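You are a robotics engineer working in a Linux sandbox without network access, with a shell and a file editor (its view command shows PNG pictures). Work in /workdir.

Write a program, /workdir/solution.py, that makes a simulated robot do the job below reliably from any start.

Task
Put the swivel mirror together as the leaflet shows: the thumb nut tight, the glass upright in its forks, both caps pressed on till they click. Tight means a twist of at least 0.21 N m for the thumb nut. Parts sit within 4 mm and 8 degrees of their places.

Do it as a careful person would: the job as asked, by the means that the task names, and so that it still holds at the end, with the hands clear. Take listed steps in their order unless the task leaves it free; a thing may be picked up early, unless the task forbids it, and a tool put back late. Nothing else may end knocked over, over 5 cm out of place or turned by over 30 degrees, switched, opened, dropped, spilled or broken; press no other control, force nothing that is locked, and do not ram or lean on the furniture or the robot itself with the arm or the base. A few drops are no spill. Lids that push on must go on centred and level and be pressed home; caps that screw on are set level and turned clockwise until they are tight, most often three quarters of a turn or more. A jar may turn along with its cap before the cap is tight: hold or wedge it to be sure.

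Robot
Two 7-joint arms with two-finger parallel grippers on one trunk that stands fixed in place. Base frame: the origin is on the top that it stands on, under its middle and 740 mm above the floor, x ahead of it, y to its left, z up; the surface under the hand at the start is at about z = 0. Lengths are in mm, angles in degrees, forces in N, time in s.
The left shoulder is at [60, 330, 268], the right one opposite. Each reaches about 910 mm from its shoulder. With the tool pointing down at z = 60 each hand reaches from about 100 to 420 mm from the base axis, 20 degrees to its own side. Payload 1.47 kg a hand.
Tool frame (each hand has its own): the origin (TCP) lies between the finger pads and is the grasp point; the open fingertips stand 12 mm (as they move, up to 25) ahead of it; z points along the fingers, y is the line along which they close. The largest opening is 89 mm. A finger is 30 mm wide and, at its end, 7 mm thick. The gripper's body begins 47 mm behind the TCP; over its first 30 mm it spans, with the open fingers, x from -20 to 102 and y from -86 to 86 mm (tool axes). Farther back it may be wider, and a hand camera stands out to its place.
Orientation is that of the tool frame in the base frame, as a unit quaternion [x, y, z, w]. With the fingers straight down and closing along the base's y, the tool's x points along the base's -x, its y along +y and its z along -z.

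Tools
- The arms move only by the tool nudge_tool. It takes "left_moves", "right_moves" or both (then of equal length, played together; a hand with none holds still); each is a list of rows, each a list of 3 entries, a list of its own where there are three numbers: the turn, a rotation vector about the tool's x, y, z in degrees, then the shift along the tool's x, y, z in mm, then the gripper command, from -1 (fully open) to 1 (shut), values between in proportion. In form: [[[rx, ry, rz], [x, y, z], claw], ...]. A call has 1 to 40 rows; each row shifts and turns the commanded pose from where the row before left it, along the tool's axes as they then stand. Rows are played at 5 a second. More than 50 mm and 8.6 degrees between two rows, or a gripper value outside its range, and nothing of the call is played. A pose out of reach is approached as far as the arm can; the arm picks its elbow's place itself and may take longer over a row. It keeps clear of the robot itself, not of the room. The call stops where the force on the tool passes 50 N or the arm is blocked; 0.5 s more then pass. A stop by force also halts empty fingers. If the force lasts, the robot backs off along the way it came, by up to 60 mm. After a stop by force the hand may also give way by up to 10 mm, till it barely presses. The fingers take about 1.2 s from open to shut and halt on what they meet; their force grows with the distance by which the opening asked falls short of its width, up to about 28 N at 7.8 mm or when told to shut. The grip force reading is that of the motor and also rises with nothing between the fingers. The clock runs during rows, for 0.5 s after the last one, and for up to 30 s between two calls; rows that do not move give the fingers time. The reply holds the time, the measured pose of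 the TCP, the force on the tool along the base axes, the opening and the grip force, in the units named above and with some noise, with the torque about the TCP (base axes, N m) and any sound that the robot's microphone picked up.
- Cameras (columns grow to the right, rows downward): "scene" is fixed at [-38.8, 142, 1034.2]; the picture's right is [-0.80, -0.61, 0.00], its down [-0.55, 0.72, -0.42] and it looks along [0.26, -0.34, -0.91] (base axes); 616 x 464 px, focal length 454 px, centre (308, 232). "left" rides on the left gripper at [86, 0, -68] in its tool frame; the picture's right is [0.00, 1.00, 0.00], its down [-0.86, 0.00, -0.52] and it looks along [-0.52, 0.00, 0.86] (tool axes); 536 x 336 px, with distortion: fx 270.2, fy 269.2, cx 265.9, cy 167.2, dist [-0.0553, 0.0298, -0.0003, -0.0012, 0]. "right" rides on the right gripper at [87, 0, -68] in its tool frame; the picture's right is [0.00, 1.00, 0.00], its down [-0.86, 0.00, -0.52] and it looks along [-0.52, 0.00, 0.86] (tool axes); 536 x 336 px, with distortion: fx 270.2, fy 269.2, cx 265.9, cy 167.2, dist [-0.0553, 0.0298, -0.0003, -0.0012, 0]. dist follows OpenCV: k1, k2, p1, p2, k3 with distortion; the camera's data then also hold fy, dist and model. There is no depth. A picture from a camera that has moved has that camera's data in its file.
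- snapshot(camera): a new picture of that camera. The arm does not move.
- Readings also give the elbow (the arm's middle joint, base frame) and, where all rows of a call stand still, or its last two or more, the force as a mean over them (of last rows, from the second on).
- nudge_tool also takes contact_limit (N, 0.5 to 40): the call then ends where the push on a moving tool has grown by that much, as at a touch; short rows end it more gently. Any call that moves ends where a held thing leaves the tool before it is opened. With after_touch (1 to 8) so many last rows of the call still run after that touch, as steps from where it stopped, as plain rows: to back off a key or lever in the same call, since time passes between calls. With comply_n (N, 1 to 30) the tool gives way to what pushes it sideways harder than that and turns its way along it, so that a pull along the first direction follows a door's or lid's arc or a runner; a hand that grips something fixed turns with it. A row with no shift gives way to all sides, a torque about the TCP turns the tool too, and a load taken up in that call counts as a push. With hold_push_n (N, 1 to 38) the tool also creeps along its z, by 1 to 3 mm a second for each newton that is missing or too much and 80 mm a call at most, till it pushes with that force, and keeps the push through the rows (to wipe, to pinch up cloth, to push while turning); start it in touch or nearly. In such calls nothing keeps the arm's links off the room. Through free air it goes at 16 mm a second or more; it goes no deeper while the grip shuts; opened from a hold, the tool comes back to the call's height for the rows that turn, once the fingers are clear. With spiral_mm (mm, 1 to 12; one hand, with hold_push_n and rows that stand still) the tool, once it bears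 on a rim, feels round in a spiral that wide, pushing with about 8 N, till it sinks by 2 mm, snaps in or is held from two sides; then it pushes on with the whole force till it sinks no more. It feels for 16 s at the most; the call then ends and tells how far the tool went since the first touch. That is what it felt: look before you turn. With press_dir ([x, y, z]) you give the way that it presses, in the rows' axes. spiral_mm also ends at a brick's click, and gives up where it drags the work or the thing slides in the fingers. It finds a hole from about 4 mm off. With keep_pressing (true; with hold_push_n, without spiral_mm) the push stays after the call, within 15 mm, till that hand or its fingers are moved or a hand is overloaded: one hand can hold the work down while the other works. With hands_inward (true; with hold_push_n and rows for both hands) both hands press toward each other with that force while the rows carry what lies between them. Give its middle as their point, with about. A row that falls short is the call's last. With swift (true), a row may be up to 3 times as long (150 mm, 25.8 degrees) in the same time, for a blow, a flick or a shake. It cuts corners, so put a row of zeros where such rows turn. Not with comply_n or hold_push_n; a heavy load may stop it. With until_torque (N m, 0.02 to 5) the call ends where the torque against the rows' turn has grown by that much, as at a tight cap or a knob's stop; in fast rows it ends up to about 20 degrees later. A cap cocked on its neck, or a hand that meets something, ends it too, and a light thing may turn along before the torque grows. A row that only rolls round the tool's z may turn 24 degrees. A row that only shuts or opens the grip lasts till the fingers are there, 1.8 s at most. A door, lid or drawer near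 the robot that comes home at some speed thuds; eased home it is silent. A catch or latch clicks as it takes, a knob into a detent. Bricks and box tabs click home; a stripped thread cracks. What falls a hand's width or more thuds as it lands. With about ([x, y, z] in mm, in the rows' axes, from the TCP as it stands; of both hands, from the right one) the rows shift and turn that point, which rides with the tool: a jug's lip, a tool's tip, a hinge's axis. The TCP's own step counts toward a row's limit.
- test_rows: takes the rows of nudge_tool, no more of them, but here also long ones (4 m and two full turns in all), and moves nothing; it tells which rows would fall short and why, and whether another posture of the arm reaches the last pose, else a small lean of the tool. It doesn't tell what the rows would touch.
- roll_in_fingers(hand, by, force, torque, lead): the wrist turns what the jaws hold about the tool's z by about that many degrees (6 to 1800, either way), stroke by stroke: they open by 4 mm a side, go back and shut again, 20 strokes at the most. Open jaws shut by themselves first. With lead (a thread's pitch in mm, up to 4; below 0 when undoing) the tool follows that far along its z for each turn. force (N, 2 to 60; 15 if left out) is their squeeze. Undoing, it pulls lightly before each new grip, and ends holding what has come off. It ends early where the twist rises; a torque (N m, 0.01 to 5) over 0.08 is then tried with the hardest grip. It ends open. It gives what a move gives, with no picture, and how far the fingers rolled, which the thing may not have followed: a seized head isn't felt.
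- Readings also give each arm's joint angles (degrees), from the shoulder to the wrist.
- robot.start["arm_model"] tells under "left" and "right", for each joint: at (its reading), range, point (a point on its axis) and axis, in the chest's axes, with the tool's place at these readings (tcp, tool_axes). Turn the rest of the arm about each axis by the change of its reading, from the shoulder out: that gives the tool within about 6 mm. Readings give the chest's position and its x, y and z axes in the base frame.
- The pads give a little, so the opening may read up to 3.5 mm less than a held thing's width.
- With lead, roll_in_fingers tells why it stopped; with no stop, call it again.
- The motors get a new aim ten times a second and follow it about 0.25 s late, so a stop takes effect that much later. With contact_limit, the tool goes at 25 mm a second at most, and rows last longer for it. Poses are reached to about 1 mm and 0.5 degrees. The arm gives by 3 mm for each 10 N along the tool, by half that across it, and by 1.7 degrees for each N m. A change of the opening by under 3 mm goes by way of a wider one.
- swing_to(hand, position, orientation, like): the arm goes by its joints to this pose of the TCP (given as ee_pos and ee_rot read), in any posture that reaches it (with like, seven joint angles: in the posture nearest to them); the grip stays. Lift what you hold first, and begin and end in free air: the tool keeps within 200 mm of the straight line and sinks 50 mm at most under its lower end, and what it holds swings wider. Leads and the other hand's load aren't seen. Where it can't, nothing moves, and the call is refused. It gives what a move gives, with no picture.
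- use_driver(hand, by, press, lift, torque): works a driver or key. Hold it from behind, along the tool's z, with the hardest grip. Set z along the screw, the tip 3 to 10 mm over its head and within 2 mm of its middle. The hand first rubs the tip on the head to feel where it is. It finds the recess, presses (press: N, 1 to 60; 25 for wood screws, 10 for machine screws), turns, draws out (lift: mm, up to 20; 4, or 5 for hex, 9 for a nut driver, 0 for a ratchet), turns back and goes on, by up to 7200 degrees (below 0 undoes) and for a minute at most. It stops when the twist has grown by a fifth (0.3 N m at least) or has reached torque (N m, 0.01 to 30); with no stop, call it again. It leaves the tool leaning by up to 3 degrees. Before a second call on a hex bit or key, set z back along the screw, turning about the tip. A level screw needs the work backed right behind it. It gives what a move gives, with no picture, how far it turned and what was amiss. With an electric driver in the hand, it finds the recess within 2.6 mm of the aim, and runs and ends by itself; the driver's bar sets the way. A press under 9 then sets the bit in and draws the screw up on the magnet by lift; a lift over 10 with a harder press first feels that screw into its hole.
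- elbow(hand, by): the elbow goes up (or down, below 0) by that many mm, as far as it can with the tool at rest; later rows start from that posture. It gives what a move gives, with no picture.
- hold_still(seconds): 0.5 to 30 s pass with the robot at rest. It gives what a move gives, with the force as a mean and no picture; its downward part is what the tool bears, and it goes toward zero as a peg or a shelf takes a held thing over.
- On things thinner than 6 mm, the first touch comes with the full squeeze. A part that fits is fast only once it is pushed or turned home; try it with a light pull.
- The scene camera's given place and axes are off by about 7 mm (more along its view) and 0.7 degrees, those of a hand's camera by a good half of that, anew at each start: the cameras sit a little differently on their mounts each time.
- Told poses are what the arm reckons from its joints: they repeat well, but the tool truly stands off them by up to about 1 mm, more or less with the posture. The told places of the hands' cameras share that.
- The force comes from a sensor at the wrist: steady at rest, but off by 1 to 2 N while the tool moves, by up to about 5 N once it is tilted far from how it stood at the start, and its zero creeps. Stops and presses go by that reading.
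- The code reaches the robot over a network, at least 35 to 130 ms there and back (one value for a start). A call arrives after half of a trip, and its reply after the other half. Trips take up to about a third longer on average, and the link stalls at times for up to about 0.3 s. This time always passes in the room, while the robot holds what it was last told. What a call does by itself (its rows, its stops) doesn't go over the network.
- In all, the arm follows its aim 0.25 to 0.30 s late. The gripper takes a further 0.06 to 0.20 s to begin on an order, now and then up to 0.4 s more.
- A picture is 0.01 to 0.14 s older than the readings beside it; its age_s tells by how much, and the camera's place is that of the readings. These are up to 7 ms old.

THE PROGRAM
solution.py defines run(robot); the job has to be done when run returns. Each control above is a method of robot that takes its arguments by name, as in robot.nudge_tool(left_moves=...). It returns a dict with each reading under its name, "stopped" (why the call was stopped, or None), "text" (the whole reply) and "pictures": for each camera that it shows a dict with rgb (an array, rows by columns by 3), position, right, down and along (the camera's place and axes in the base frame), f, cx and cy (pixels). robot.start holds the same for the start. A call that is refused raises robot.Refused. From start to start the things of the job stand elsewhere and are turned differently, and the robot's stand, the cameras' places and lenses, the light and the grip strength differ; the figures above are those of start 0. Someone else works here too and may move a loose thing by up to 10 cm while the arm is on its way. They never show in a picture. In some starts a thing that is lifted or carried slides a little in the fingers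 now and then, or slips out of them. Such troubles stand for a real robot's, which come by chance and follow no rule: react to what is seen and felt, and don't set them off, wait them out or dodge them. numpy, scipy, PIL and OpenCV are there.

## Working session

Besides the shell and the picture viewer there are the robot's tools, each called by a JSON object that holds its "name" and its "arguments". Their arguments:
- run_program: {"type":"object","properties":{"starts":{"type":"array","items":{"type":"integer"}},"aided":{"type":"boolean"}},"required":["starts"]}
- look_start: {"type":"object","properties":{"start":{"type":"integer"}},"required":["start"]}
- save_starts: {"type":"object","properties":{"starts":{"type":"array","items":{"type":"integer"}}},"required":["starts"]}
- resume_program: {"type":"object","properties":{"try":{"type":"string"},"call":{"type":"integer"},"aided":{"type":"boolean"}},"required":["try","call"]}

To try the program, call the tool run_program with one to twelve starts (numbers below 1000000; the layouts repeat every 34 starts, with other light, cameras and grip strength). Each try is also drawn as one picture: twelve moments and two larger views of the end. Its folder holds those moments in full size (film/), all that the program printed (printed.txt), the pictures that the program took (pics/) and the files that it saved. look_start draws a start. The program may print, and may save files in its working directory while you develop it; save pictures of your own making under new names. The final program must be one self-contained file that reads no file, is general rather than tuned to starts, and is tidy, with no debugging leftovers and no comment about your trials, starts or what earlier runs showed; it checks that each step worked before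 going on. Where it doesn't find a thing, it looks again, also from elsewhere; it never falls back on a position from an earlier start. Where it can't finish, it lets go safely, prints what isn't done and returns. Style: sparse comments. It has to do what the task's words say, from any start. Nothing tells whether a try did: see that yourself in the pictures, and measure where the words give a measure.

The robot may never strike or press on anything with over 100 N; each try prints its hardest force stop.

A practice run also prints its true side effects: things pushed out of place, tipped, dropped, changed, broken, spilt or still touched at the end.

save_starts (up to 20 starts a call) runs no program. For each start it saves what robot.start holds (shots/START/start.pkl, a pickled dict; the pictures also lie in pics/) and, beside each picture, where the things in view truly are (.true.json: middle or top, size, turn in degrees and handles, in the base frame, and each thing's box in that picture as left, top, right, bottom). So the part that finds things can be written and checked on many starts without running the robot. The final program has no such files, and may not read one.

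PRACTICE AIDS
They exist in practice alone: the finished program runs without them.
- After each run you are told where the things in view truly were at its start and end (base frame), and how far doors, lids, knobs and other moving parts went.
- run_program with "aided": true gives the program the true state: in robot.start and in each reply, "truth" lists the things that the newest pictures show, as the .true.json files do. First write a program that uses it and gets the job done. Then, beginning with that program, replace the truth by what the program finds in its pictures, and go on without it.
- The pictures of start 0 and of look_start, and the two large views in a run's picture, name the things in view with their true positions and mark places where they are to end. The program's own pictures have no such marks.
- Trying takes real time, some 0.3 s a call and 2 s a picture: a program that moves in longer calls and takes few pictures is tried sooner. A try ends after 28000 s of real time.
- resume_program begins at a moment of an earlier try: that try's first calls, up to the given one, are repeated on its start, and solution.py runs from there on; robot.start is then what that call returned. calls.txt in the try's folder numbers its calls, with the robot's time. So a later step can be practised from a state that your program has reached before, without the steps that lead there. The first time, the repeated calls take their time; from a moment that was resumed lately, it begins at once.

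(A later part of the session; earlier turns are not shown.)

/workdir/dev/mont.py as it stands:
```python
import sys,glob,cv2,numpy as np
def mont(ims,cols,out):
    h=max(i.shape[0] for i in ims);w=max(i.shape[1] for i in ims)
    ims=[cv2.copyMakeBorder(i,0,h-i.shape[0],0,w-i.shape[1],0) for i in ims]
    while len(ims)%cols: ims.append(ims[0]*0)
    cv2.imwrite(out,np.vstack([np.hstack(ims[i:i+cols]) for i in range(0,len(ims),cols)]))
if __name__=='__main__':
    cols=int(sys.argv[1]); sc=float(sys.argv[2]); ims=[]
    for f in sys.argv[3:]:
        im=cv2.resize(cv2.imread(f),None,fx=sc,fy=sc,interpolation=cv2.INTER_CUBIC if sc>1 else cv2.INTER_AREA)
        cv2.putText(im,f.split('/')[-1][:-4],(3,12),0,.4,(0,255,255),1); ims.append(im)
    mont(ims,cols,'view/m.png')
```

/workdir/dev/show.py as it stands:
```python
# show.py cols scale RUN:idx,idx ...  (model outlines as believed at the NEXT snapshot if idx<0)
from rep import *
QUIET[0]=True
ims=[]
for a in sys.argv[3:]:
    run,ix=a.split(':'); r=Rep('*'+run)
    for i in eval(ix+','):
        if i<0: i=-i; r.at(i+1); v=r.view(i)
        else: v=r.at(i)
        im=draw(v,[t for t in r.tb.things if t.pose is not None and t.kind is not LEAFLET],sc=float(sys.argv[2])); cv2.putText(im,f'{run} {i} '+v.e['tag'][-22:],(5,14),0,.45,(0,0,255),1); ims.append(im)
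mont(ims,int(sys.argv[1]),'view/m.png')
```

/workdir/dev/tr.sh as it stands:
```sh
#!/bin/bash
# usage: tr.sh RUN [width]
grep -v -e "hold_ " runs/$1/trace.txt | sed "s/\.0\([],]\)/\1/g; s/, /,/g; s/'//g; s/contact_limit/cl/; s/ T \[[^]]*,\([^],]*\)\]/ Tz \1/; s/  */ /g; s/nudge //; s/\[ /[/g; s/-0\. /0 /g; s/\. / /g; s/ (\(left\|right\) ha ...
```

{"name": "run_program", "arguments": {"starts": [147,148,149,150,151,152,153,154,155,156,157,158], "aided": true}}

```text
start 147: the program ran to its end; ended at 647 s after 395 calls; force stops 0; side effects: none; picture: runs/024_start147/film.png
truly, at the start (base frame, mm): mirror foot middle [337.0, -2.0, 62.0], turned -135.0 degrees; trinket dish middle [232.0, -270.0, 9.0], turned 166.0 degrees; stem sleeve middle [339.0, -192.0, 30.0], turned -19.0 degrees; cross bar middle [173.0, 185.0, 8.0], turned 148.0 degrees; fork post middle [421.0, -393.0, 61.0], turned -36.0 degrees; fork post middle [473.0, -431.0, 61.0], turned -36.0 degrees; round mirror middle [537.0, -251.0, 64.0], turned -74.0 degrees; thumb nut middle [72.0, 87.0, 8.0], turned -177.0 degrees; post cap middle [629.0, -194.0, 11.0], turned -116.0 degrees; post cap middle [534.0, -487.0, 11.0], turned -118.0 degrees; leaflet middle [605.0, 59.0, 133.0], turned -46.0 degrees; post holder middle [447.0, -412.0, 9.0], turned -36.0 degrees; mirror holder middle [537.0, -252.0, 15.0], turned -74.0 degrees
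truly, at the end (base frame, mm): mirror foot middle [341.0, -3.0, 62.0], turned -134.0 degrees; trinket dish middle [341.0, -4.0, 27.0], turned -160.0 degrees; stem sleeve middle [341.0, -3.0, 66.0], turned -2.0 degrees; cross bar middle [341.0, -3.0, 104.0], turned 60.0 degrees; fork post middle [304.0, -67.0, 154.0], turned 60.0 degrees; fork post middle [378.0, 61.0, 154.0], turned 60.0 degrees; round mirror middle [340.0, -4.0, 194.0], turned 60.0 degrees; thumb nut middle [341.0, -3.0, 119.0], turned -8.0 degrees; post cap middle [378.0, 61.0, 214.0], turned -73.0 degrees; post cap middle [304.0, -67.0, 214.0], turned 147.0 degrees; leaflet middle [605.0, 59.0, 133.0], turned -46.0 degrees
The mirror is put together.

start 148: the program ran to its end; ended at 671 s after 436 calls; force stops 0; side effects: none; picture: runs/024_start148/film.png
truly, at the start (base frame, mm): mirror foot middle [305.0, -276.0, 62.0], turned -143.0 degrees; trinket dish middle [93.0, 153.0, 9.0], turned 38.0 degrees; stem sleeve middle [381.0, -99.0, 30.0], turned 48.0 degrees; cross bar middle [267.0, 43.0, 8.0], turned -141.0 degrees; fork post middle [443.0, -369.0, 61.0], turned -35.0 degrees; fork post middle [495.0, -405.0, 61.0], turned -35.0 degrees; round mirror middle [605.0, -331.0, 64.0], turned -60.0 degrees; thumb nut middle [144.0, -223.0, 8.0], turned 114.0 degrees; post cap middle [450.0, -192.0, 11.0], turned 68.0 degrees; post cap middle [664.0, -496.0, 11.0], turned -76.0 degrees; leaflet middle [651.0, 33.0, 133.0], turned -43.0 degrees; post holder middle [469.0, -387.0, 9.0], turned -35.0 degrees; mirror holder middle [605.0, -331.0, 15.0], turned -60.0 degrees
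truly, at the end (base frame, mm): mirror foot middle [304.0, -273.0, 62.0], turned -146.0 degrees; trinket dish middle [304.0, -273.0, 27.0], turned 153.0 degrees; stem sleeve middle [304.0, -274.0, 66.0], turned 28.0 degrees; cross bar middle [304.0, -273.0, 104.0], turned 177.0 degrees; fork post middle [230.0, -269.0, 154.0], turned -3.0 degrees; fork post middle [378.0, -277.0, 154.0], turned -2.0 degrees; round mirror middle [304.0, -273.0, 194.0], turned -3.0 degrees; thumb nut middle [304.0, -273.0, 119.0], turned 170.0 degrees; post cap middle [378.0, -277.0, 214.0], turned 39.0 degrees; post cap middle [230.0, -269.0, 214.0], turned -69.0 degrees; leaflet middle [651.0, 33.0, 133.0], turned -43.0 degrees; post holder middle [469.0, -387.0, 9.0], turned -35.0 degrees
the thumb nut didn't take the thread
The mirror is put together.

start 149: the program ran to its end; ended at 636 s after 391 calls; force stops 0; side effects: none; picture: runs/024_start149/film.png
truly, at the start (base frame, mm): mirror foot middle [543.0, 61.0, 62.0], turned 128.0 degrees; trinket dish middle [493.0, -203.0, 9.0], turned 32.0 degrees; stem sleeve middle [471.0, -90.0, 30.0], turned -117.0 degrees; cross bar middle [278.0, 100.0, 8.0], turned 16.0 degrees; fork post middle [615.0, -210.0, 61.0], turned 5.0 degrees; fork post middle [679.0, -204.0, 61.0], turned 5.0 degrees; round mirror middle [813.0, 66.0, 64.0], turned 2.0 degrees; thumb nut middle [303.0, 28.0, 8.0], turned -108.0 degrees; post cap middle [527.0, -86.0, 11.0], turned 54.0 degrees; post cap middle [826.0, 201.0, 11.0], turned -54.0 degrees; leaflet middle [537.0, 301.0, 133.0], turned -9.0 degrees; post holder middle [647.0, -207.0, 9.0], turned 5.0 degrees
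truly, at the end (base frame, mm): mirror foot middle [543.0, 62.0, 62.0], turned 127.0 degrees; trinket dish middle [543.0, 62.0, 27.0], turned 62.0 degrees; stem sleeve middle [543.0, 62.0, 66.0], turned -89.0 degrees; cross bar middle [542.0, 62.0, 104.0], turned -21.0 degrees; fork post middle [612.0, 35.0, 154.0], turned -21.0 degrees; fork post middle [473.0, 88.0, 154.0], turned -21.0 degrees; round mirror middle [542.0, 62.0, 194.0], turned -21.0 degrees; thumb nut middle [543.0, 62.0, 119.0], turned 50.0 degrees; post cap middle [611.0, 35.0, 214.0], turned 2.0 degrees; post cap middle [473.0, 88.0, 214.0], turned 87.0 degrees; leaflet middle [537.0, 301.0, 133.0], turned -9.0 degrees; mirror holder middle [813.0, 66.0, 15.0], turned 2.0 degrees
The mirror is put together.

start 150: the program ran to its end; ended at 656 s after 393 calls; force stops 0; side effects: none; picture: runs/024_start150/film.png
truly, at the start (base frame, mm): mirror foot middle [216.0, -79.0, 62.0], turned 75.0 degrees; trinket dish middle [291.0, 454.0, 9.0], turned 60.0 degrees; cross bar middle [238.0, 101.0, 8.0], turned 87.0 degrees; fork post middle [241.0, -205.0, 61.0], turned -68.0 degrees; fork post middle [265.0, -265.0, 61.0], turned -68.0 degrees; round mirror middle [355.0, -300.0, 64.0], turned -91.0 degrees; thumb nut middle [410.0, 90.0, 8.0], turned 74.0 degrees; post cap middle [300.0, -393.0, 11.0], turned 136.0 degrees; post cap middle [123.0, -208.0, 11.0], turned -20.0 degrees; leaflet middle [579.0, -122.0, 133.0], turned -87.0 degrees; mirror holder middle [355.0, -301.0, 15.0], turned -91.0 degrees; clipboard middle [580.0, -530.0, 9.0], turned -96.0 degrees; post holder middle [253.0, -235.0, 9.0], turned -68.0 degrees
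truly, at the end (base frame, mm): mirror foot middle [217.0, -78.0, 62.0], turned 75.0 degrees; trinket dish middle [216.0, -79.0, 27.0], turned -127.0 degrees; stem sleeve middle [216.0, -78.0, 66.0], turned -25.0 degrees; cross bar middle [217.0, -78.0, 104.0], turned 139.0 degrees; fork post middle [273.0, -127.0, 154.0], turned -41.0 degrees; fork post middle [161.0, -30.0, 154.0], turned 139.0 degrees; round mirror middle [216.0, -78.0, 194.0], turned -41.0 degrees; thumb nut middle [217.0, -78.0, 119.0], turned -170.0 degrees; post cap middle [273.0, -127.0, 214.0], turned 76.0 degrees; post cap middle [161.0, -30.0, 214.0], turned -84.0 degrees; post holder middle [253.0, -235.0, 9.0], turned -68.0 degrees; mirror holder middle [355.0, -301.0, 15.0], turned -91.0 degrees
The mirror is put together.

start 151: the program ran to its end; ended at 619 s after 380 calls; force stops 0; side effects: none; picture: runs/024_start151/film.png
truly, at the start (base frame, mm): mirror foot middle [163.0, -129.0, 62.0], turned 11.0 degrees; trinket dish middle [199.0, 127.0, 9.0], turned 82.0 degrees; stem sleeve middle [217.0, 272.0, 30.0], turned -63.0 degrees; cross bar middle [359.0, 115.0, 8.0], turned -73.0 degrees; fork post middle [232.0, -263.0, 61.0], turned -107.0 degrees; fork post middle [213.0, -324.0, 61.0], turned -107.0 degrees; round mirror middle [420.0, -347.0, 64.0], turned -74.0 degrees; thumb nut middle [280.0, 20.0, 8.0], turned 32.0 degrees; post cap middle [394.0, -230.0, 11.0], turned 142.0 degrees; mirror holder middle [420.0, -348.0, 15.0], turned -74.0 degrees; leaflet middle [629.0, -146.0, 133.0], turned -103.0 degrees; post holder middle [222.0, -293.0, 9.0], turned -107.0 degrees; clipboard middle [630.0, -580.0, 9.0], turned -96.0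 degrees
truly, at the end (base frame, mm): mirror foot middle [163.0, -129.0, 62.0], turned 11.0 degrees; trinket dish middle [164.0, -128.0, 27.0], turned 156.0 degrees; cross bar middle [164.0, -129.0, 104.0], turned -41.0 degrees; fork post middle [220.0, -177.0, 154.0], turned -41.0 degrees; fork post middle [108.0, -81.0, 154.0], turned -41.0 degrees; round mirror middle [164.0, -129.0, 194.0], turned 139.0 degrees; thumb nut middle [163.0, -129.0, 119.0], turned 150.0 degrees; post cap middle [108.0, -81.0, 214.0], turned -97.0 degrees; post cap middle [220.0, -177.0, 214.0], turned 158.0 degrees; post holder middle [222.0, -293.0, 9.0], turned -107.0 degrees
The mirror is put together.

start 152: the program ran to its end; ended at 661 s after 380 calls; force stops 0; side effects: none; picture: runs/024_start152/film.png
truly, at the start (base frame, mm): mirror foot middle [416.0, -118.0, 62.0], turned -160.0 degrees; trinket dish middle [245.0, 140.0, 9.0], turned 34.0 degrees; stem sleeve middle [440.0, 53.0, 30.0], turned -31.0 degrees; cross bar middle [367.0, 415.0, 8.0], turned -115.0 degrees; fork post middle [164.0, -158.0, 61.0], turned -91.0 degrees; fork post middle [163.0, -222.0, 61.0], turned -91.0 degrees; round mirror middle [367.0, -334.0, 64.0], turned -80.0 degrees; thumb nut middle [459.0, 211.0, 8.0], turned 76.0 degrees; post cap middle [478.0, -278.0, 11.0], turned -133.0 degrees; leaflet middle [636.0, 7.0, 133.0], turned -84.0 degrees; mirror holder middle [367.0, -335.0, 15.0], turned -80.0 degrees; post holder middle [163.0, -190.0, 9.0], turned -91.0 degrees
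truly, at the end (base frame, mm): mirror foot middle [420.0, -119.0, 62.0], turned -161.0 degrees; trinket dish middle [420.0, -120.0, 27.0], turned -1.0 degrees; stem sleeve middle [421.0, -120.0, 66.0], turned -47.0 degrees; cross bar middle [421.0, -119.0, 104.0], turned 39.0 degrees; fork post middle [479.0, -73.0, 154.0], turned 39.0 degrees; fork post middle [363.0, -166.0, 154.0], turned -141.0 degrees; round mirror middle [422.0, -120.0, 194.0], turned 39.0 degrees; thumb nut middle [420.0, -119.0, 119.0], turned -168.0 degrees; post cap middle [363.0, -166.0, 214.0], turned 75.0 degrees; post cap middle [479.0, -73.0, 214.0], turned -43.0 degrees; leaflet middle [636.0, 7.0, 133.0], turned -84.0 degrees; mirror holder middle [367.0, -335.0, 15.0], turned -80.0 degrees; post holder middle [163.0, -190.0, 9.0], turned -91.0 degrees
the cap is not where it was
The mirror is put together.

start 153: the program ran to its end; ended at 645 s after 408 calls; force stops 0; side effects: none; picture: runs/024_start153/film.png
truly, at the start (base frame, mm): mirror foot middle [222.0, -231.0, 62.0], turned 162.0 degrees; trinket dish middle [536.0, 50.0, 9.0], turned -146.0 degrees; stem sleeve middle [421.0, -96.0, 30.0], turned -1.0 degrees; cross bar middle [297.0, 190.0, 8.0], turned -115.0 degrees; fork post middle [384.0, -223.0, 61.0], turned -76.0 degrees; fork post middle [399.0, -286.0, 61.0], turned -76.0 degrees; round mirror middle [377.0, -448.0, 64.0], turned -83.0 degrees; thumb nut middle [430.0, 219.0, 8.0], turned 36.0 degrees; post cap middle [198.0, -525.0, 11.0], turned -56.0 degrees; post cap middle [457.0, -435.0, 11.0], turned -1.0 degrees; mirror holder middle [377.0, -449.0, 15.0], turned -83.0 degrees; leaflet middle [603.0, -281.0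, 133.0], turned -90.0 degrees; post holder middle [391.0, -254.0, 9.0], turned -76.0 degrees; clipboard middle [630.0, -680.0, 9.0], turned -96.0 degrees
truly, at the end (base frame, mm): mirror foot middle [220.0, -229.0, 62.0], turned 158.0 degrees; trinket dish middle [220.0, -229.0, 27.0], turned 154.0 degrees; stem sleeve middle [221.0, -228.0, 66.0], turned 129.0 degrees; cross bar middle [220.0, -229.0, 104.0], turned -43.0 degrees; fork post middle [166.0, -178.0, 154.0], turned -43.0 degrees; fork post middle [274.0, -280.0, 154.0], turned -43.0 degrees; round mirror middle [220.0, -229.0, 194.0], turned -43.0 degrees; thumb nut middle [220.0, -229.0, 119.0], turned 138.0 degrees; post cap middle [274.0, -280.0, 214.0], turned -44.0 degrees; post cap middle [166.0, -178.0, 214.0], turned -172.0 degrees; post holder middle [391.0, -255.0, 9.0], turned -76.0 degrees; mirror holder middle [377.0, -449.0, 15.0], turned -83.0 degrees
The mirror is put together.

start 154: the program ran to its end; ended at 621 s after 382 calls; force stops 0; side effects: none; picture: runs/024_start154/film.png
truly, at the start (base frame, mm): mirror foot middle [414.0, -185.0, 62.0], turned -34.0 degrees; trinket dish middle [201.0, -167.0, 9.0], turned -63.0 degrees; stem sleeve middle [167.0, 35.0, 30.0], turned -14.0 degrees; cross bar middle [450.0, 99.0, 8.0], turned 60.0 degrees; fork post middle [234.0, -424.0, 61.0], turned -119.0 degrees; fork post middle [203.0, -480.0, 61.0], turned -119.0 degrees; round mirror middle [354.0, -457.0, 64.0], turned -115.0 degrees; post cap middle [436.0, -514.0, 11.0], turned 146.0 degrees; post cap middle [411.0, -644.0, 11.0], turned 95.0 degrees; leaflet middle [631.0, -291.0, 133.0], turned -91.0 degrees; mirror holder middle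 [353.0, -457.0, 15.0], turned -115.0 degrees; post holder middle [218.0, -452.0, 9.0], turned -119.0 degrees
truly, at the end (base frame, mm): mirror foot middle [414.0, -185.0, 62.0], turned -35.0 degrees; trinket dish middle [414.0, -185.0, 27.0], turned -41.0 degrees; stem sleeve middle [414.0, -185.0, 66.0], turned -7.0 degrees; cross bar middle [414.0, -184.0, 104.0], turned 20.0 degrees; fork post middle [484.0, -159.0, 154.0], turned 20.0 degrees; fork post middle [345.0, -209.0, 154.0], turned -160.0 degrees; round mirror middle [415.0, -184.0, 194.0], turned -160.0 degrees; thumb nut middle [414.0, -185.0, 119.0], turned -100.0 degrees; post cap middle [345.0, -209.0, 214.0], turned 11.0 degrees; post cap middle [484.0, -159.0, 214.0], turned 152.0 degrees; leaflet middle [631.0, -291.0, 133.0], turned -91.0 degrees; mirror holder middle [353.0, -457.0, 15.0], turned -115.0 degrees
The mirror is put together.

start 155: the program ran to its end; ended at 623 s after 281 calls; force stops 0; side effects: none; picture: runs/024_start155/film.png
truly, at the start (base frame, mm): mirror foot middle [280.0, 171.0, 62.0], turned 155.0 degrees; trinket dish middle [382.0, 422.0, 9.0], turned 159.0 degrees; stem sleeve middle [273.0, 416.0, 30.0], turned -167.0 degrees; cross bar middle [223.0, 574.0, 8.0], turned -142.0 degrees; fork post middle [222.0, 32.0, 61.0], turned -92.0 degrees; fork post middle [219.0, -32.0, 61.0], turned -92.0 degrees; round mirror middle [531.0, -26.0, 64.0], turned -63.0 degrees; thumb nut middle [146.0, 264.0, 8.0], turned 60.0 degrees; post cap middle [350.0, 11.0, 11.0], turned 140.0 degrees; post cap middle [417.0, -29.0, 11.0], turned -25.0 degrees; mirror holder middle [531.0, -26.0, 15.0], turned -63.0 degrees; leaflet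 middle [609.0, 315.0, 133.0], turned -82.0 degrees; clipboard middle [630.0, -280.0, 9.0], turned -96.0 degrees; post holder middle [220.0, 0.0, 9.0], turned -92.0 degrees
truly, at the end (base frame, mm): mirror foot middle [280.0, 171.0, 62.0], turned 155.0 degrees; trinket dish middle [280.0, 171.0, 27.0], turned -17.0 degrees; stem sleeve middle [280.0, 171.0, 66.0], turned 126.0 degrees; cross bar middle [281.0, 170.0, 104.0], turned 100.0 degrees; fork post middle [222.0, 32.0, 61.0], turned -92.0 degrees; fork post middle [219.0, -32.0, 61.0], turned -92.0 degrees; round mirror middle [531.0, -26.0, 64.0], turned -63.0 degrees; thumb nut middle [146.0, 264.0, 8.0], turned 60.0 degrees; post cap middle [350.0, 11.0, 11.0], turned 140.0 degrees; post cap middle [417.0, -29.0, 11.0], turned -25.0 degrees; post holder middle [220.0, 0.0, 9.0], turned -92.0 degrees
the dish is not where it was
the thumb nut can't be brought to its place
the fingers shut to 0 mm, which is not the thumb nut's width
the fingers shut to 0 mm, which is not the thumb nut's width
the fingers shut to 0 mm, which is not the thumb nut's width
the fingers shut to 0 mm, which is not the thumb nut's width
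the fingers shut to 0 mm, which is not the thumb nut's width
the fingers shut to 0 mm, which is not the thumb nut's width
the fingers shut to 0 mm, which is not the thumb nut's width
the fingers shut to 0 mm, which is not the thumb nut's width
the fingers shut to 0 mm, which is not the thumb nut's width
the fingers shut to 0 mm, which is not the thumb nut's width
the fingers shut to 0 mm, which is not the thumb nut's width
Not done: fit the thumb nut; tighten the thumb nut; fit the post; fit the post; fit the glass; set the glass upright; fit the cap; fit the cap; see that the glass is still upright

start 156: the program ran to its end; ended at 725 s after 425 calls; force stops 0; side effects: none; picture: runs/024_start156/film.png
truly, at the start (base frame, mm): mirror foot middle [353.0, 184.0, 62.0], turned 105.0 degrees; trinket dish middle [249.0, 480.0, 9.0], turned 77.0 degrees; stem sleeve middle [507.0, 216.0, 30.0], turned -86.0 degrees; cross bar middle [424.0, 550.0, 8.0], turned 49.0 degrees; fork post middle [139.0, 125.0, 61.0], turned -60.0 degrees; fork post middle [171.0, 70.0, 61.0], turned -60.0 degrees; round mirror middle [453.0, -33.0, 64.0], turned -87.0 degrees; post cap middle [465.0, 136.0, 11.0], turned -160.0 degrees; post cap middle [253.0, -39.0, 11.0], turned -5.0 degrees; mirror holder middle [453.0, -34.0, 15.0], turned -87.0 degrees; leaflet middle [652.0, 231.0, 133.0], turned -92.0 degrees; clipboard middle [630.0, -280.0, 9.0], turned -96.0 degrees; post holder middle [155.0, 97.0, 9.0], turned -60.0 degrees
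truly, at the end (base frame, mm): mirror foot middle [353.0, 187.0, 62.0], turned 102.0 degrees; trinket dish middle [354.0, 187.0, 27.0], turned 66.0 degrees; cross bar middle [353.0, 187.0, 104.0], turned 37.0 degrees; fork post middle [294.0, 142.0, 154.0], turned 38.0 degrees; fork post middle [412.0, 232.0, 154.0], turned 37.0 degrees; round mirror middle [353.0, 187.0, 194.0], turned 37.0 degrees; thumb nut middle [353.0, 187.0, 119.0], turned -58.0 degrees; post cap middle [412.0, 232.0, 214.0], turned -173.0 degrees; post cap middle [294.0, 142.0, 214.0], turned 158.0 degrees; leaflet middle [652.0, 231.0, 133.0], turned -92.0 degrees; post holder middle [155.0, 97.0, 9.0], turned -60.0 degrees; mirror holder middle [453.0, -33.0, 15.0], turned -87.0 degrees
the thumb nut is not where it was
The mirror is put together.

start 157: the program ran to its end; ended at 644 s after 395 calls; force stops 0; side effects: none; picture: runs/024_start157/film.png
truly, at the start (base frame, mm): mirror foot middle [216.0, 188.0, 62.0], turned 34.0 degrees; trinket dish middle [321.0, 351.0, 9.0], turned -92.0 degrees; stem sleeve middle [227.0, 380.0, 30.0], turned 6.0 degrees; cross bar middle [402.0, 592.0, 8.0], turned -76.0 degrees; fork post middle [264.0, 56.0, 61.0], turned -94.0 degrees; fork post middle [259.0, -8.0, 61.0], turned -94.0 degrees; round mirror middle [388.0, 77.0, 64.0], turned -106.0 degrees; thumb nut middle [480.0, 491.0, 8.0], turned 178.0 degrees; post cap middle [427.0, -71.0, 11.0], turned -95.0 degrees; post cap middle [335.0, -261.0, 11.0], turned -150.0 degrees; mirror holder middle [388.0, 76.0, 15.0], turned -106.0 degrees; post holder middle [262.0, 24.0, 9.0], turned -94.0 degrees; leaflet middle [646.0, 148.0, 133.0], turned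 -70.0 degrees
truly, at the end (base frame, mm): mirror foot middle [216.0, 189.0, 62.0], turned 33.0 degrees; trinket dish middle [216.0, 190.0, 27.0], turned -177.0 degrees; stem sleeve middle [216.0, 190.0, 66.0], turned -51.0 degrees; cross bar middle [217.0, 189.0, 104.0], turned 59.0 degrees; fork post middle [255.0, 253.0, 154.0], turned -120.0 degrees; fork post middle [179.0, 126.0, 154.0], turned -121.0 degrees; round mirror middle [216.0, 189.0, 194.0], turned -121.0 degrees; thumb nut middle [216.0, 189.0, 119.0], turned -100.0 degrees; post cap middle [179.0, 126.0, 214.0], turned 110.0 degrees; post cap middle [255.0, 253.0, 214.0], turned -26.0 degrees; post holder middle [262.0, 24.0, 9.0], turned -94.0 degrees; mirror holder middle [388.0, 77.0, 15.0], turned -106.0 degrees
the dish is not where it was
The mirror is put together.

start 158: the program ran to its end; ended at 646 s after 394 calls; force stops 0; side effects: none; picture: runs/024_start158/film.png
truly, at the start (base frame, mm): mirror foot middle [177.0, -183.0, 62.0], turned -155.0 degrees; trinket dish middle [288.0, 137.0, 9.0], turned -5.0 degrees; stem sleeve middle [321.0, 262.0, 30.0], turned 21.0 degrees; cross bar middle [329.0, 16.0, 8.0], turned -11.0 degrees; fork post middle [326.0, -276.0, 61.0], turned -53.0 degrees; fork post middle [364.0, -328.0, 61.0], turned -53.0 degrees; round mirror middle [336.0, -474.0, 64.0], turned -89.0 degrees; thumb nut middle [354.0, -188.0, 8.0], turned 168.0 degrees; post cap middle [189.0, -551.0, 11.0], turned -62.0 degrees; post cap middle [509.0, -416.0, 11.0], turned 67.0 degrees; leaflet middle [616.0, -94.0, 133.0], turned -75.0 degrees; mirror holder middle [336.0, -475.0, 15.0], turned -89.0 degrees; post holder middle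 [345.0, -302.0, 9.0], turned -53.0 degrees
truly, at the end (base frame, mm): mirror foot middle [174.0, -186.0, 62.0], turned -161.0 degrees; trinket dish middle [175.0, -186.0, 27.0], turned -120.0 degrees; stem sleeve middle [175.0, -185.0, 66.0], turned 122.0 degrees; cross bar middle [174.0, -186.0, 104.0], turned -27.0 degrees; fork post middle [109.0, -153.0, 154.0], turned -27.0 degrees; fork post middle [240.0, -219.0, 154.0], turned -27.0 degrees; round mirror middle [175.0, -185.0, 194.0], turned -27.0 degrees; thumb nut middle [174.0, -186.0, 119.0], turned -48.0 degrees; post cap middle [240.0, -219.0, 214.0], turned -26.0 degrees; post cap middle [109.0, -153.0, 214.0], turned -123.0 degrees; post holder middle [345.0, -302.0, 9.0], turned -53.0 degrees
The mirror is put together.
```

```bash
cd /workdir; grep -e "^found" -e PLAN -e PRINT -e "bar yaws" -e "track thumb" runs/024_start155/trace.txt | head -50; dev/tr.sh 024_start155 170 | grep -A45 "cant be brought" | cut -c1-170; OMP_NUM_THREADS=1 python3 dev/show.py 3 1 024_start155:-1,-2,-3,-4,-5,-6,-7,-8
```

```text
found glass holder 1.68 next 0.72 [530.03 -28.11   0.  ] 115.89
found dish 0.88 next 0 [381.63 421.07   0.  ] 143.54
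found post holder 0.84 next 0.72 [220.18  -0.19  -0.  ] 88.47
found cross bar 0.81 next 0 [223.64 574.02  -0.  ] -142.05
found glass holder 1.72 next 0.75 [531.44 -26.58   0.  ] 118.48
found thumb nut 0.99 next 0.71 [145.71 264.77   0.  ] 178.62
found cross bar 0.96 next 0.79 [222.74 574.     0.  ] -141.43
found dish 0.95 next 0 [380.67 422.16   0.  ] 128.19
found cap 0.93 next 0.90 [417.66 -29.02  -0.  ] 67.22
found sleeve 0.93 next 0.57 [273.15 416.86   0.  ] 102.81
found cap 0.90 next 0.93 [348.91  10.64   0.  ] 66.29
found post holder 0.89 next 0.75 [221.34   0.38   0.  ] 88.56
found leaflet 0.87 next 0 [608.6  315.33   0.  ] -81.25
found foot 0.78 next 0 [282. 170.   0.] 0.00
PLAN dish right 5.50 tilt 42.00 seat [280.41 170.69  18.  ] lean 0.00 0.00
PRINT the dish is not where it was
found again dish [412.66 493.81   7.97] 0.97/0 0.97/0 0.93/1 0.85/1
found again dish [412.75 493.81   8.18] 0.98/0 0.98/0 0.94/1 0.94/1
found again dish [412.43 493.83   7.35] 0.95/0 0.94/0 0.91/1 0.90/1
PLAN dish left 6.08 tilt 42.00 seat [280.41 170.69  18.  ] lean 0.00 0.00
PLAN sleeve left 4.72 tilt 0.00 seat [279.78 170.58  36.01] lean 0.00 0.00
bar yaws [100.54 100.66 100.7  101.12 100.86 100.46 101.51 100.92 100.88]
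PLAN cross bar left 5.42 tilt -0.00 seat [279.88 170.78  96.1 ] lean 0.00 0.00
PRINT the thumb nut can't be brought to its place
found again thumb nut [146.17 264.27   9.42] 0.83/0 0.83/0 0.77/180 0.76/180 0.64/90 0.64/90
found again thumb nut [146.06 264.46   9.65] 0.92/0 0.92/0 0.88/0 0.88/0 0.79/180 0.78/180
found again thumb nut [146.17 264.39   9.73] 0.93/0 0.93/0 0.89/1 0.88/1 0.68/180 0.68/180
PLAN thumb nut left 33.36 tilt 55.00 seat [ 340. -130.    0.] lean 0.00 0.00
  track thumb nut 1.00 1.00 1.00 at [145.9  264.62   0.38] -143.88 moved [-0.27  0.23  0.14] 0.00 bare 0.00
  track thumb nut 1.00 1.00 1.00 at [145.86 264.6    0.44] -143.88 moved [-0.04 -0.01  0.06] 0.00 bare 0.00
PRINT the fingers shut to 0 mm, which is not the thumb nut's width
PLAN thumb nut left 34.82 tilt 55.00 seat [ 340. -130.    0.] lean 0.00 0.00
  track thumb nut 1.00 1.00 1.00 at [145.83 264.56   0.35] -143.88 moved [-0.03 -0.05 -0.08] 0.00 bare 0.00
  track thumb nut 1.00 1.00 1.00 at [145.83 264.55   0.39] -143.88 moved [ 0.   -0.    0.04] 0.00 bare 0.00
PRINT the fingers shut to 0 mm, which is not the thumb nut's width
PLAN thumb nut left 35.02 tilt 55.00 seat [ 340. -130.    0.] lean 0.00 0.00
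  track thumb nut 1.00 1.00 1.00 at [145.74 264.51   0.46] -143.88 moved [-0.09 -0.04  0.06] 0.00 bare 0.00
  track thumb nut 1.00 1.00 1.00 at [145.73 264.47   0.54] -143.88 moved [-0.01 -0.05  0.08] 0.00 bare 0.00
PRINT the fingers shut to 0 mm, which is not the thumb nut's width
PLAN thumb nut left 34.25 tilt 55.00 seat [ 340. -130.    0.] lean 0.00 0.00
  track thumb nut 1.00 1.00 1.00 at [145.84 264.57   0.43] -143.88 moved [ 0.11  0.11 -0.11] 0.00 bare 0.00
  track thumb nut 1.00 1.00 1.00 at [145.85 264.58   0.48] -143.88 moved [0.01 0.   0.06] 0.00 bare 0.00
PRINT the fingers shut to 0 mm, which is not the thumb nut's width
PLAN thumb nut left 34.46 tilt 55.00 seat [ 340. -130.    0.] lean 0.00 0.00
  track thumb nut 1.00 1.00 1.00 at [145.8  264.61   0.43] -143.88 moved [-0.05  0.03 -0.06] 0.00 bare 0.00
  track thumb nut 1.00 1.00 1.00 at [145.83 264.6    0.51] -143.88 moved [ 0.03 -0.01  0.09] 0.00 bare 0.00
PRINT the fingers shut to 0 mm, which is not the thumb nut's width
PLAN thumb nut left 34.51 tilt 55.00 seat [ 340. -130.    0.] lean 0.00 0.00
  track thumb nut 0.98 0.99 0.99 at [145.88 264.55   0.4 ] -143.88 moved [ 0.05 -0.05 -0.11] 0.00 bare 0.00
  track thumb nut 0.98 0.99 0.99 at [145.89 264.55   0.47] -143.88 moved [0.01 0.01 0.07] 0.00 bare 0.00
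PRINT the thumb nut cant be brought to its place
#140 257/448 swing l travel/follow/swing dq 1 q [44,-59,1,139,0,100,-16] [185.3,205.5,354] F [-0.1,0.3,-0.1] Tz 0 op 33.50 
#142 SNAP 30 left locate/seek/peer/look
found again thumb nut [146.17 264.27 9.42] 0.83/0 0.83/0 0.77/180 0.76/180 0.64/90 0.64/90
#143 263/460 swing l travel/follow/swing dq 1 q [31,-37,0,151,1,84,1] [233.1,221.6,205.1] F [-0.2,0.1,-0.2] Tz -0.01 op 33.50 
#145 SNAP 31 left seek/inspect/peer/look
found again thumb nut [146.06 264.46 9.65] 0.92/0 0.92/0 0.88/0 0.88/0 0.79/180 0.78/180
#146 273/477 swing l travel/follow/swing dq 1 q [66,-44,3,155,-5,85,-22] [152.2,167.5,205.6] F [-0.3,-0.1,0.3] Tz -0.02 op 33.50 
#148 SNAP 32 left seek/inspect/peer/look
found again thumb nut [146.17 264.39 9.73] 0.93/0 0.93/0 0.89/1 0.88/1 0.68/180 0.68/180
PLAN thumb nut left 33.36 tilt 55.00 seat [340 -130 0.] lean 0.00 0.00
#149 305/537 l reach_for/open_to/stay [152.6,167.2,205.3] F [0.2,0.1,0] Tz -0.01 op 38.50 
#150 swing_to REFUSED it found no way there; nothing moved {hand: left,position: [147.1423728397158,255.29316290973406,88.47982196282535],like: [-3.8535123891291985,-15.1
#151 312/545 l follow/swing/trace [149.4,254.1,90.6] F [0.1,0.2,0.1] Tz -0.01 op 38.50 left hand out of reach,approached as far as the arm can: row 30 (row 30: the arm wo
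#153 SNAP 33 left fit/pick/reach_for/look
 track thumb nut 1.00 1.00 1.00 at [145.9 264.62 0.38] -143.88 moved [-0.27 0.23 0.14] 0.00 bare 0.00
#154 314/549 l pick/reach_for/line {cl: 5} [149.5,254,90.7] F [0.1,0.2,0.3] Tz -0.01 op 38.50 left hand out of reach,approached as far as the arm can: row 1 (row 1: the a
#156 SNAP 34 left fit/pick/reach_for/look
 track thumb nut 1.00 1.00 1.00 at [145.86 264.6 0.44] -143.88 moved [-0.04 -0.01 0.06] 0.00 bare 0.00
#157 316/554 l pick/reach_for/line {cl: 5} [149.5,254,90.7] F [0.2,0.2,0.3] Tz -0.01 op 38.50 left hand out of reach,approached as far as the arm can: row 1 (row 1: the a
#158 317/556 l grip/open_to/stay [149.5,254,90.6] F [0.1,0,0.1] Tz -0.02 op 0.00 
PRINT the fingers shut to 0 mm,which is not the thumb nuts width
#159 319/557 l back_out/open_to/stay [149.5,254,90.6] F [-0.1,0,0.3] Tz -0.04 op 38.70 
#160 320/558 l back_out/rise/line [149.6,254,91.5] F [0,-0.1,-0.1] Tz -0.04 op 38.70 
PLAN thumb nut left 34.82 tilt 55.00 seat [340 -130 0.] lean 0.00 0.00
#161 341/594 l reach_for/open_to/stay [149.5,254,91.5] F [-0.2,0.3,0.3] Tz -0.05 op 38.70 
#162 swing_to REFUSED it found no way there; nothing moved {hand: left,position: [146.83640263729927,255.50813029914235,88.68456266916928],like: [-3.4224355412979044,-15.
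#163 342/595 l follow/swing/trace [149.5,254,91.5] F [-0.2,0.1,0.1] Tz -0.06 op 38.70 left hand out of reach,approached as far as the arm can: row 1 (row 1: the arm would
#165 SNAP 35 left fit/pick/reach_for/look
 track thumb nut 1.00 1.00 1.00 at [145.83 264.56 0.35] -143.88 moved [-0.03 -0.05 -0.08] 0.00 bare 0.00
#166 344/598 l pick/reach_for/line {cl: 5} [149.5,254,91.5] F [-0.2,-0.1,0.2] Tz -0.06 op 38.70 left hand out of reach,approached as far as the arm can: row 1 (row 1: the
#168 SNAP 36 left fit/pick/reach_for/look
 track thumb nut 1.00 1.00 1.00 at [145.83 264.55 0.39] -143.88 moved [0 0 0.04] 0.00 bare 0.00
#169 346/602 l pick/reach_for/line {cl: 5} [149.5,254,91.5] F [-0.2,-0.1,0.1] Tz -0.07 op 38.70 left hand out of reach,approached as far as the arm can: row 1 (row 1: the
#170 347/603 l grip/open_to/stay [149.5,254,91.4] F [-0.2,0,0.4] Tz -0.05 op 0.00 
PRINT the fingers shut to 0 mm,which is not the thumb nuts width
#171 349/605 l back_out/open_to/stay [149.5,254,91.4] F [-0.1,-0.2,0.3] Tz -0.05 op 38.70 
#172 350/605 l back_out/rise/line [149.5,254,92.6] F [-0.2,-0.1,0.4] Tz -0.05 op 38.70 
PLAN thumb nut left 35.02 tilt 55.00 seat [340 -130 0.] lean 0.00 0.00
#173 371/644 l reach_for/open_to/stay [149.5,253.9,92.6] F [0,0.2,0.3] Tz -0.02 op 38.70 
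#174 swing_to REFUSED it found no way there; nothing moved {hand: left,position: [146.80788923154728,255.45940006478475,88.63995445883214],like: [-3.4716490907706015,-15.
#175 372/646 l follow/swing/trace [149,253.8,92] F [-0.2,0,0] Tz -0.05 op 38.70 left hand out of reach,approached as far as the arm can: row 1 (row 1: the arm would meet 
#177 SNAP 37 left fit/pick/reach_for/look
 track thumb nut 1.00 1.00 1.00 at [145.74 264.51 0.46] -143.88 moved [-0.09 -0.04 0.06] 0.00 bare 0.00
#178 374/649 l pick/reach_for/line {cl: 5} [148.9,253.9,92] F [0,0.1,0.1] Tz -0.03 op 38.70 left hand out of reach,approached as far as the arm can: row 1 (row 1: the arm
#180 SNAP 38 left fit/pick/reach_for/look
```

View /workdir/runs/024_start155/film.png

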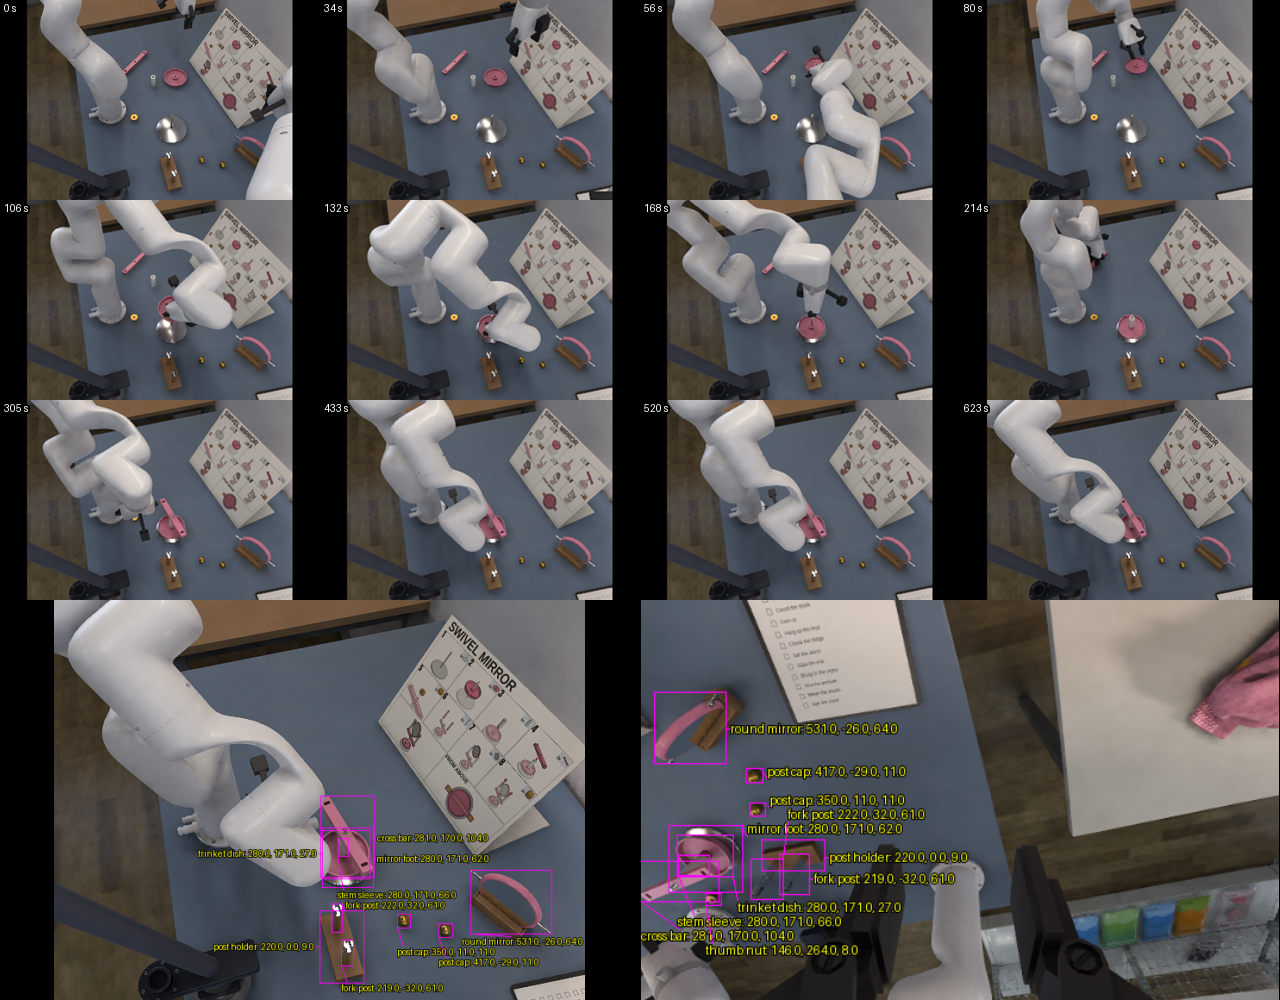

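```bash
cd /workdir && cat dev/t11.py; cat dev/lib.py; grep -m3 "would meet" runs/024_start155/trace.txt | cut -c150-600; grep -h -e "^found thumb" -e "PLAN thumb" -e "^found foot" -e "^wall" runs/*_start{19,121,155}/trace.txt | head -20
```

```text
# kinematic dry run of all travels
from rep import *
import rep, re
rep.QUIET[0]=len(sys.argv)<3
def layouts():
    out={}
    for l in open('dev/starts.txt'):
        if l.startswith('=='): cur=out.setdefault(int(l.split()[1]),[]); continue
        m=re.match(r'\s+([a-z ]+) (\[.*?\]) (\[.*?\]) (-?\d+)',l)
        if m: c=eval(m[2]); cur.append((NAMES.get(m[1],m[1]),frame((c[0],c[1],0),turn(Z*int(m[4])))))
    for cur in out.values():
        P=[p for n,p in cur if n=='post']
        if len(P)==2: cur.append(('post holder',frame((P[0]+P[1])[:3,3]/2,P[0][:3,:3])))
        cur+=[('glass holder',p) for n,p in cur if n=='glass']
    return out
class Fake(R):
    def __init__(s,st): s.start=st; s.s=dict(st); s.n=0; s.path=0; s.maxq1=0
    def set(s,arm,q):
        T=arm.chain.forward(q)[0][0]; s.s=dict(s.s); s.s.update({arm.name+'_joint angles':q,arm.name+'_ee_pos':T[:3,3],arm.name+'_ee_rot':Rotation.from_matrix(T[:3,:3]).as_quat()}); return s.s
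    def swing_to(s,hand,like,**k): s.n+=1; s.maxq1=max(s.maxq1,abs(like[0])); return s.set(s.arms[hand],np.array(like))
def setup(s,LY,jit=0):
    f=Fake(pickle.load(open(f'shots/{s%34}/start.pkl','rb'))); j=Job(f); tb=j.table; f.arms={a.name:a for a in j.rig.arms}
    for n,p in LY[s%34]:
        t=next((t for t in tb.things if t.name==n and t.on is None and t.pose is None),None)
        if t: t.pose=p; t.lost=False
    rg=np.random.default_rng(s)
    if s>=34:
        for t in rg.choice([tb.foot,tb.foot,tb.dish,tb.sleeve,tb.bar,tb.nut,*tb.caps],2,replace=False):
            for k in range(50):
                if t.pose is None: break
                p=frame(turn(Z*rg.uniform(0,360))@X*rg.uniform(50,100))@t.pose
                if clearance(np.vstack([carry(p,x.corners*k) for x in t.kind.solids for k in (1,.7,.4,0)]),0,tb.solids(t)+j.rig.body)>15: t.pose=p; break
    yw=round(heading(tb.leaflet.pose[:3,1])/45)*45; ax=turn(Z*yw)@X; tb.wall=[wall(yw,max((tb.leaflet.solids[1].corners@ax).max()+10,max(a.chain.shoulder@ax for a in j.rig.arms)+ELBOW_ROOM))]
    tb.spots=np.array(list(product(range(50,600,20),range(-450,450,20),[0.])))
    for a in j.rig.arms if not jit else []:
        sd=np.sign(a.chain.shoulder[1]); g=frame((400,sd*245,370),aim(sd*115))[None]; j.rig.state=f.set(a,a.chain.solve(g,a.chain.elbow_up(g))[0][0])
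    return f,j
if __name__=='__main__':
  LY=layouts()
  for s in eval(sys.argv[1]):
    f,j=setup(s,LY); tb=j.table; pl=j.planner; o=[]; t0=time.time()
    for part in tb.parts:
        if part is tb.bar and part.pose is not None: pl.choose_bar_yaw()
        seat=pl.seats(part)[0]
        for a in j.rig.arms: a.shunned.clear()
        for k in range(5 if part.pose is not None else 0):
            p=pl.plan(part)
            if not p.pick: o.append(part.name[:4]+':NONE'+str(part.pose[:2,3])); break
            seat=p.seat; a=p.pick.arm; sv=part.on,part.local
            o.append(part.name[:4]+':%s%.0f/%.0f'%(a.name[0],np.degrees(np.arcsin(p.pick.grip[2,0])),p.cost))
            try:
                w='pick'; f.s[a.name+'_opening']=part.kind.width+20; a.travel(p.pick.posture,tb.solids(),60)
                f.s[a.name+'_opening']=part.kind.width; a.load,a.load_pose=part,inv(p.pick.grip); part.on=part.local=None
                w='place'; a.travel(pl.delivery(a,seat).posture,tb.solids(),seat.lift(part.kind)); a.load=None
            except Trouble as e:
                if len(sys.argv)>2: g=a.shunned[-1]; E=np.array([a.posture,g]); print(part.name,w,a.name,'from',a.posture.round(),a.pose[:3,3].round(),'to',g.round(),a.chain.forward(g)[0][0,:3,3].round(),'other',a.other.posture.round(),'room',a.room(E,a.tool_balls(),tb.solids()),a.room(E,a.tool_balls(),tb.solids(),True),'\n',a.route(g,tb.solids(),False)); sys.exit()
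                o.append('FAIL-'+w); a.load=None; part.on,part.local=sv; continue
            if seat.base is not None: break
            o.append('relay'+str(seat.pose[:2,3])); part.on,part.local=None,seat.local
        seat=seat if seat.base else pl.seats(part)[0]
        part.on,part.local=seat.base,seat.local
    print(s,*[x for x in o if not re.search(r'[lr](-?0|42)/[2-7]$',x)],'n',f.n,'q1 %.0f'%f.maxq1,'t%.0f'%(time.time()-t0),flush=True)
import pickle,sys,json,glob,os
sys.path.insert(0,'/workdir/dev')
from mont import mont
import numpy as np, cv2
np.set_printoptions(precision=2,suppress=True,linewidth=200)
def load(run):
    L=pickle.load(open(glob.glob('/workdir/runs/'+run)[-1]+'/log.pkl','rb'))
    for e in L:
        if 'png' in e['pic']: e['pic']['rgb']=cv2.imdecode(e['pic']['png'],1)
    return L
ed as far as the arm can: row 30 (row 30: the arm would meet the robot's body; short by 3.0 mm and 3.0 degrees)
ut of reach, approached as far as the arm can: row 1 (row 1: the arm would meet the robot's body; short by 5.0 mm and 0.0 degrees)
out of reach, approached as far as the arm can: row 1 (row 1: the arm would meet the robot's body; short by 5.0 mm and 0.0 degrees)
found thumb nut 0.96 next 0.73 [146.13 265.26   0.  ] -176.20
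found foot 0.89 next 0 [281.92 169.36   0.  ] -165.55
wall (0, 745) 1311
PLAN thumb nut left 20.02 tilt 42.00 seat [370. 570.   0.]
PLAN thumb nut left 21.52 tilt 55.00 seat [ 340. -130.    0.]
PLAN thumb nut left 21.91 tilt 42.00 seat [370. 570.   0.]
PLAN thumb nut left 23.02 tilt 42.00 seat [370. 570.   0.]
PLAN thumb nut left 24.52 tilt 55.00 seat [ 340. -130.    0.]
PLAN thumb nut left 24.91 tilt 42.00 seat [370. 570.   0.]
PLAN thumb nut left 25.33 tilt 42.00 seat [370. 570.   0.]
PLAN thumb nut left 26.02 tilt 42.00 seat [370. 570.   0.]
found thumb nut 0.99 next 0.71 [145.71 264.77   0.  ] 178.62
found foot 0.78 next 0 [282. 170.   0.] 0.00
wall (0, 744) 1312
PLAN thumb nut left 33.36 tilt 55.00 seat [ 340. -130.    0.] lean 0.00 0.00
PLAN thumb nut left 34.82 tilt 55.00 seat [ 340. -130.    0.] lean 0.00 0.00
PLAN thumb nut left 35.02 tilt 55.00 seat [ 340. -130.    0.] lean 0.00 0.00
PLAN thumb nut left 34.25 tilt 55.00 seat [ 340. -130.    0.] lean 0.00 0.00
PLAN thumb nut left 34.46 tilt 55.00 seat [ 340. -130.    0.] lean 0.00 0.00
PLAN thumb nut left 34.51 tilt 55.00 seat [ 340. -130.    0.] lean 0.00 0.00grep: runs/*_start19/trace.txt: No such file or directory
```

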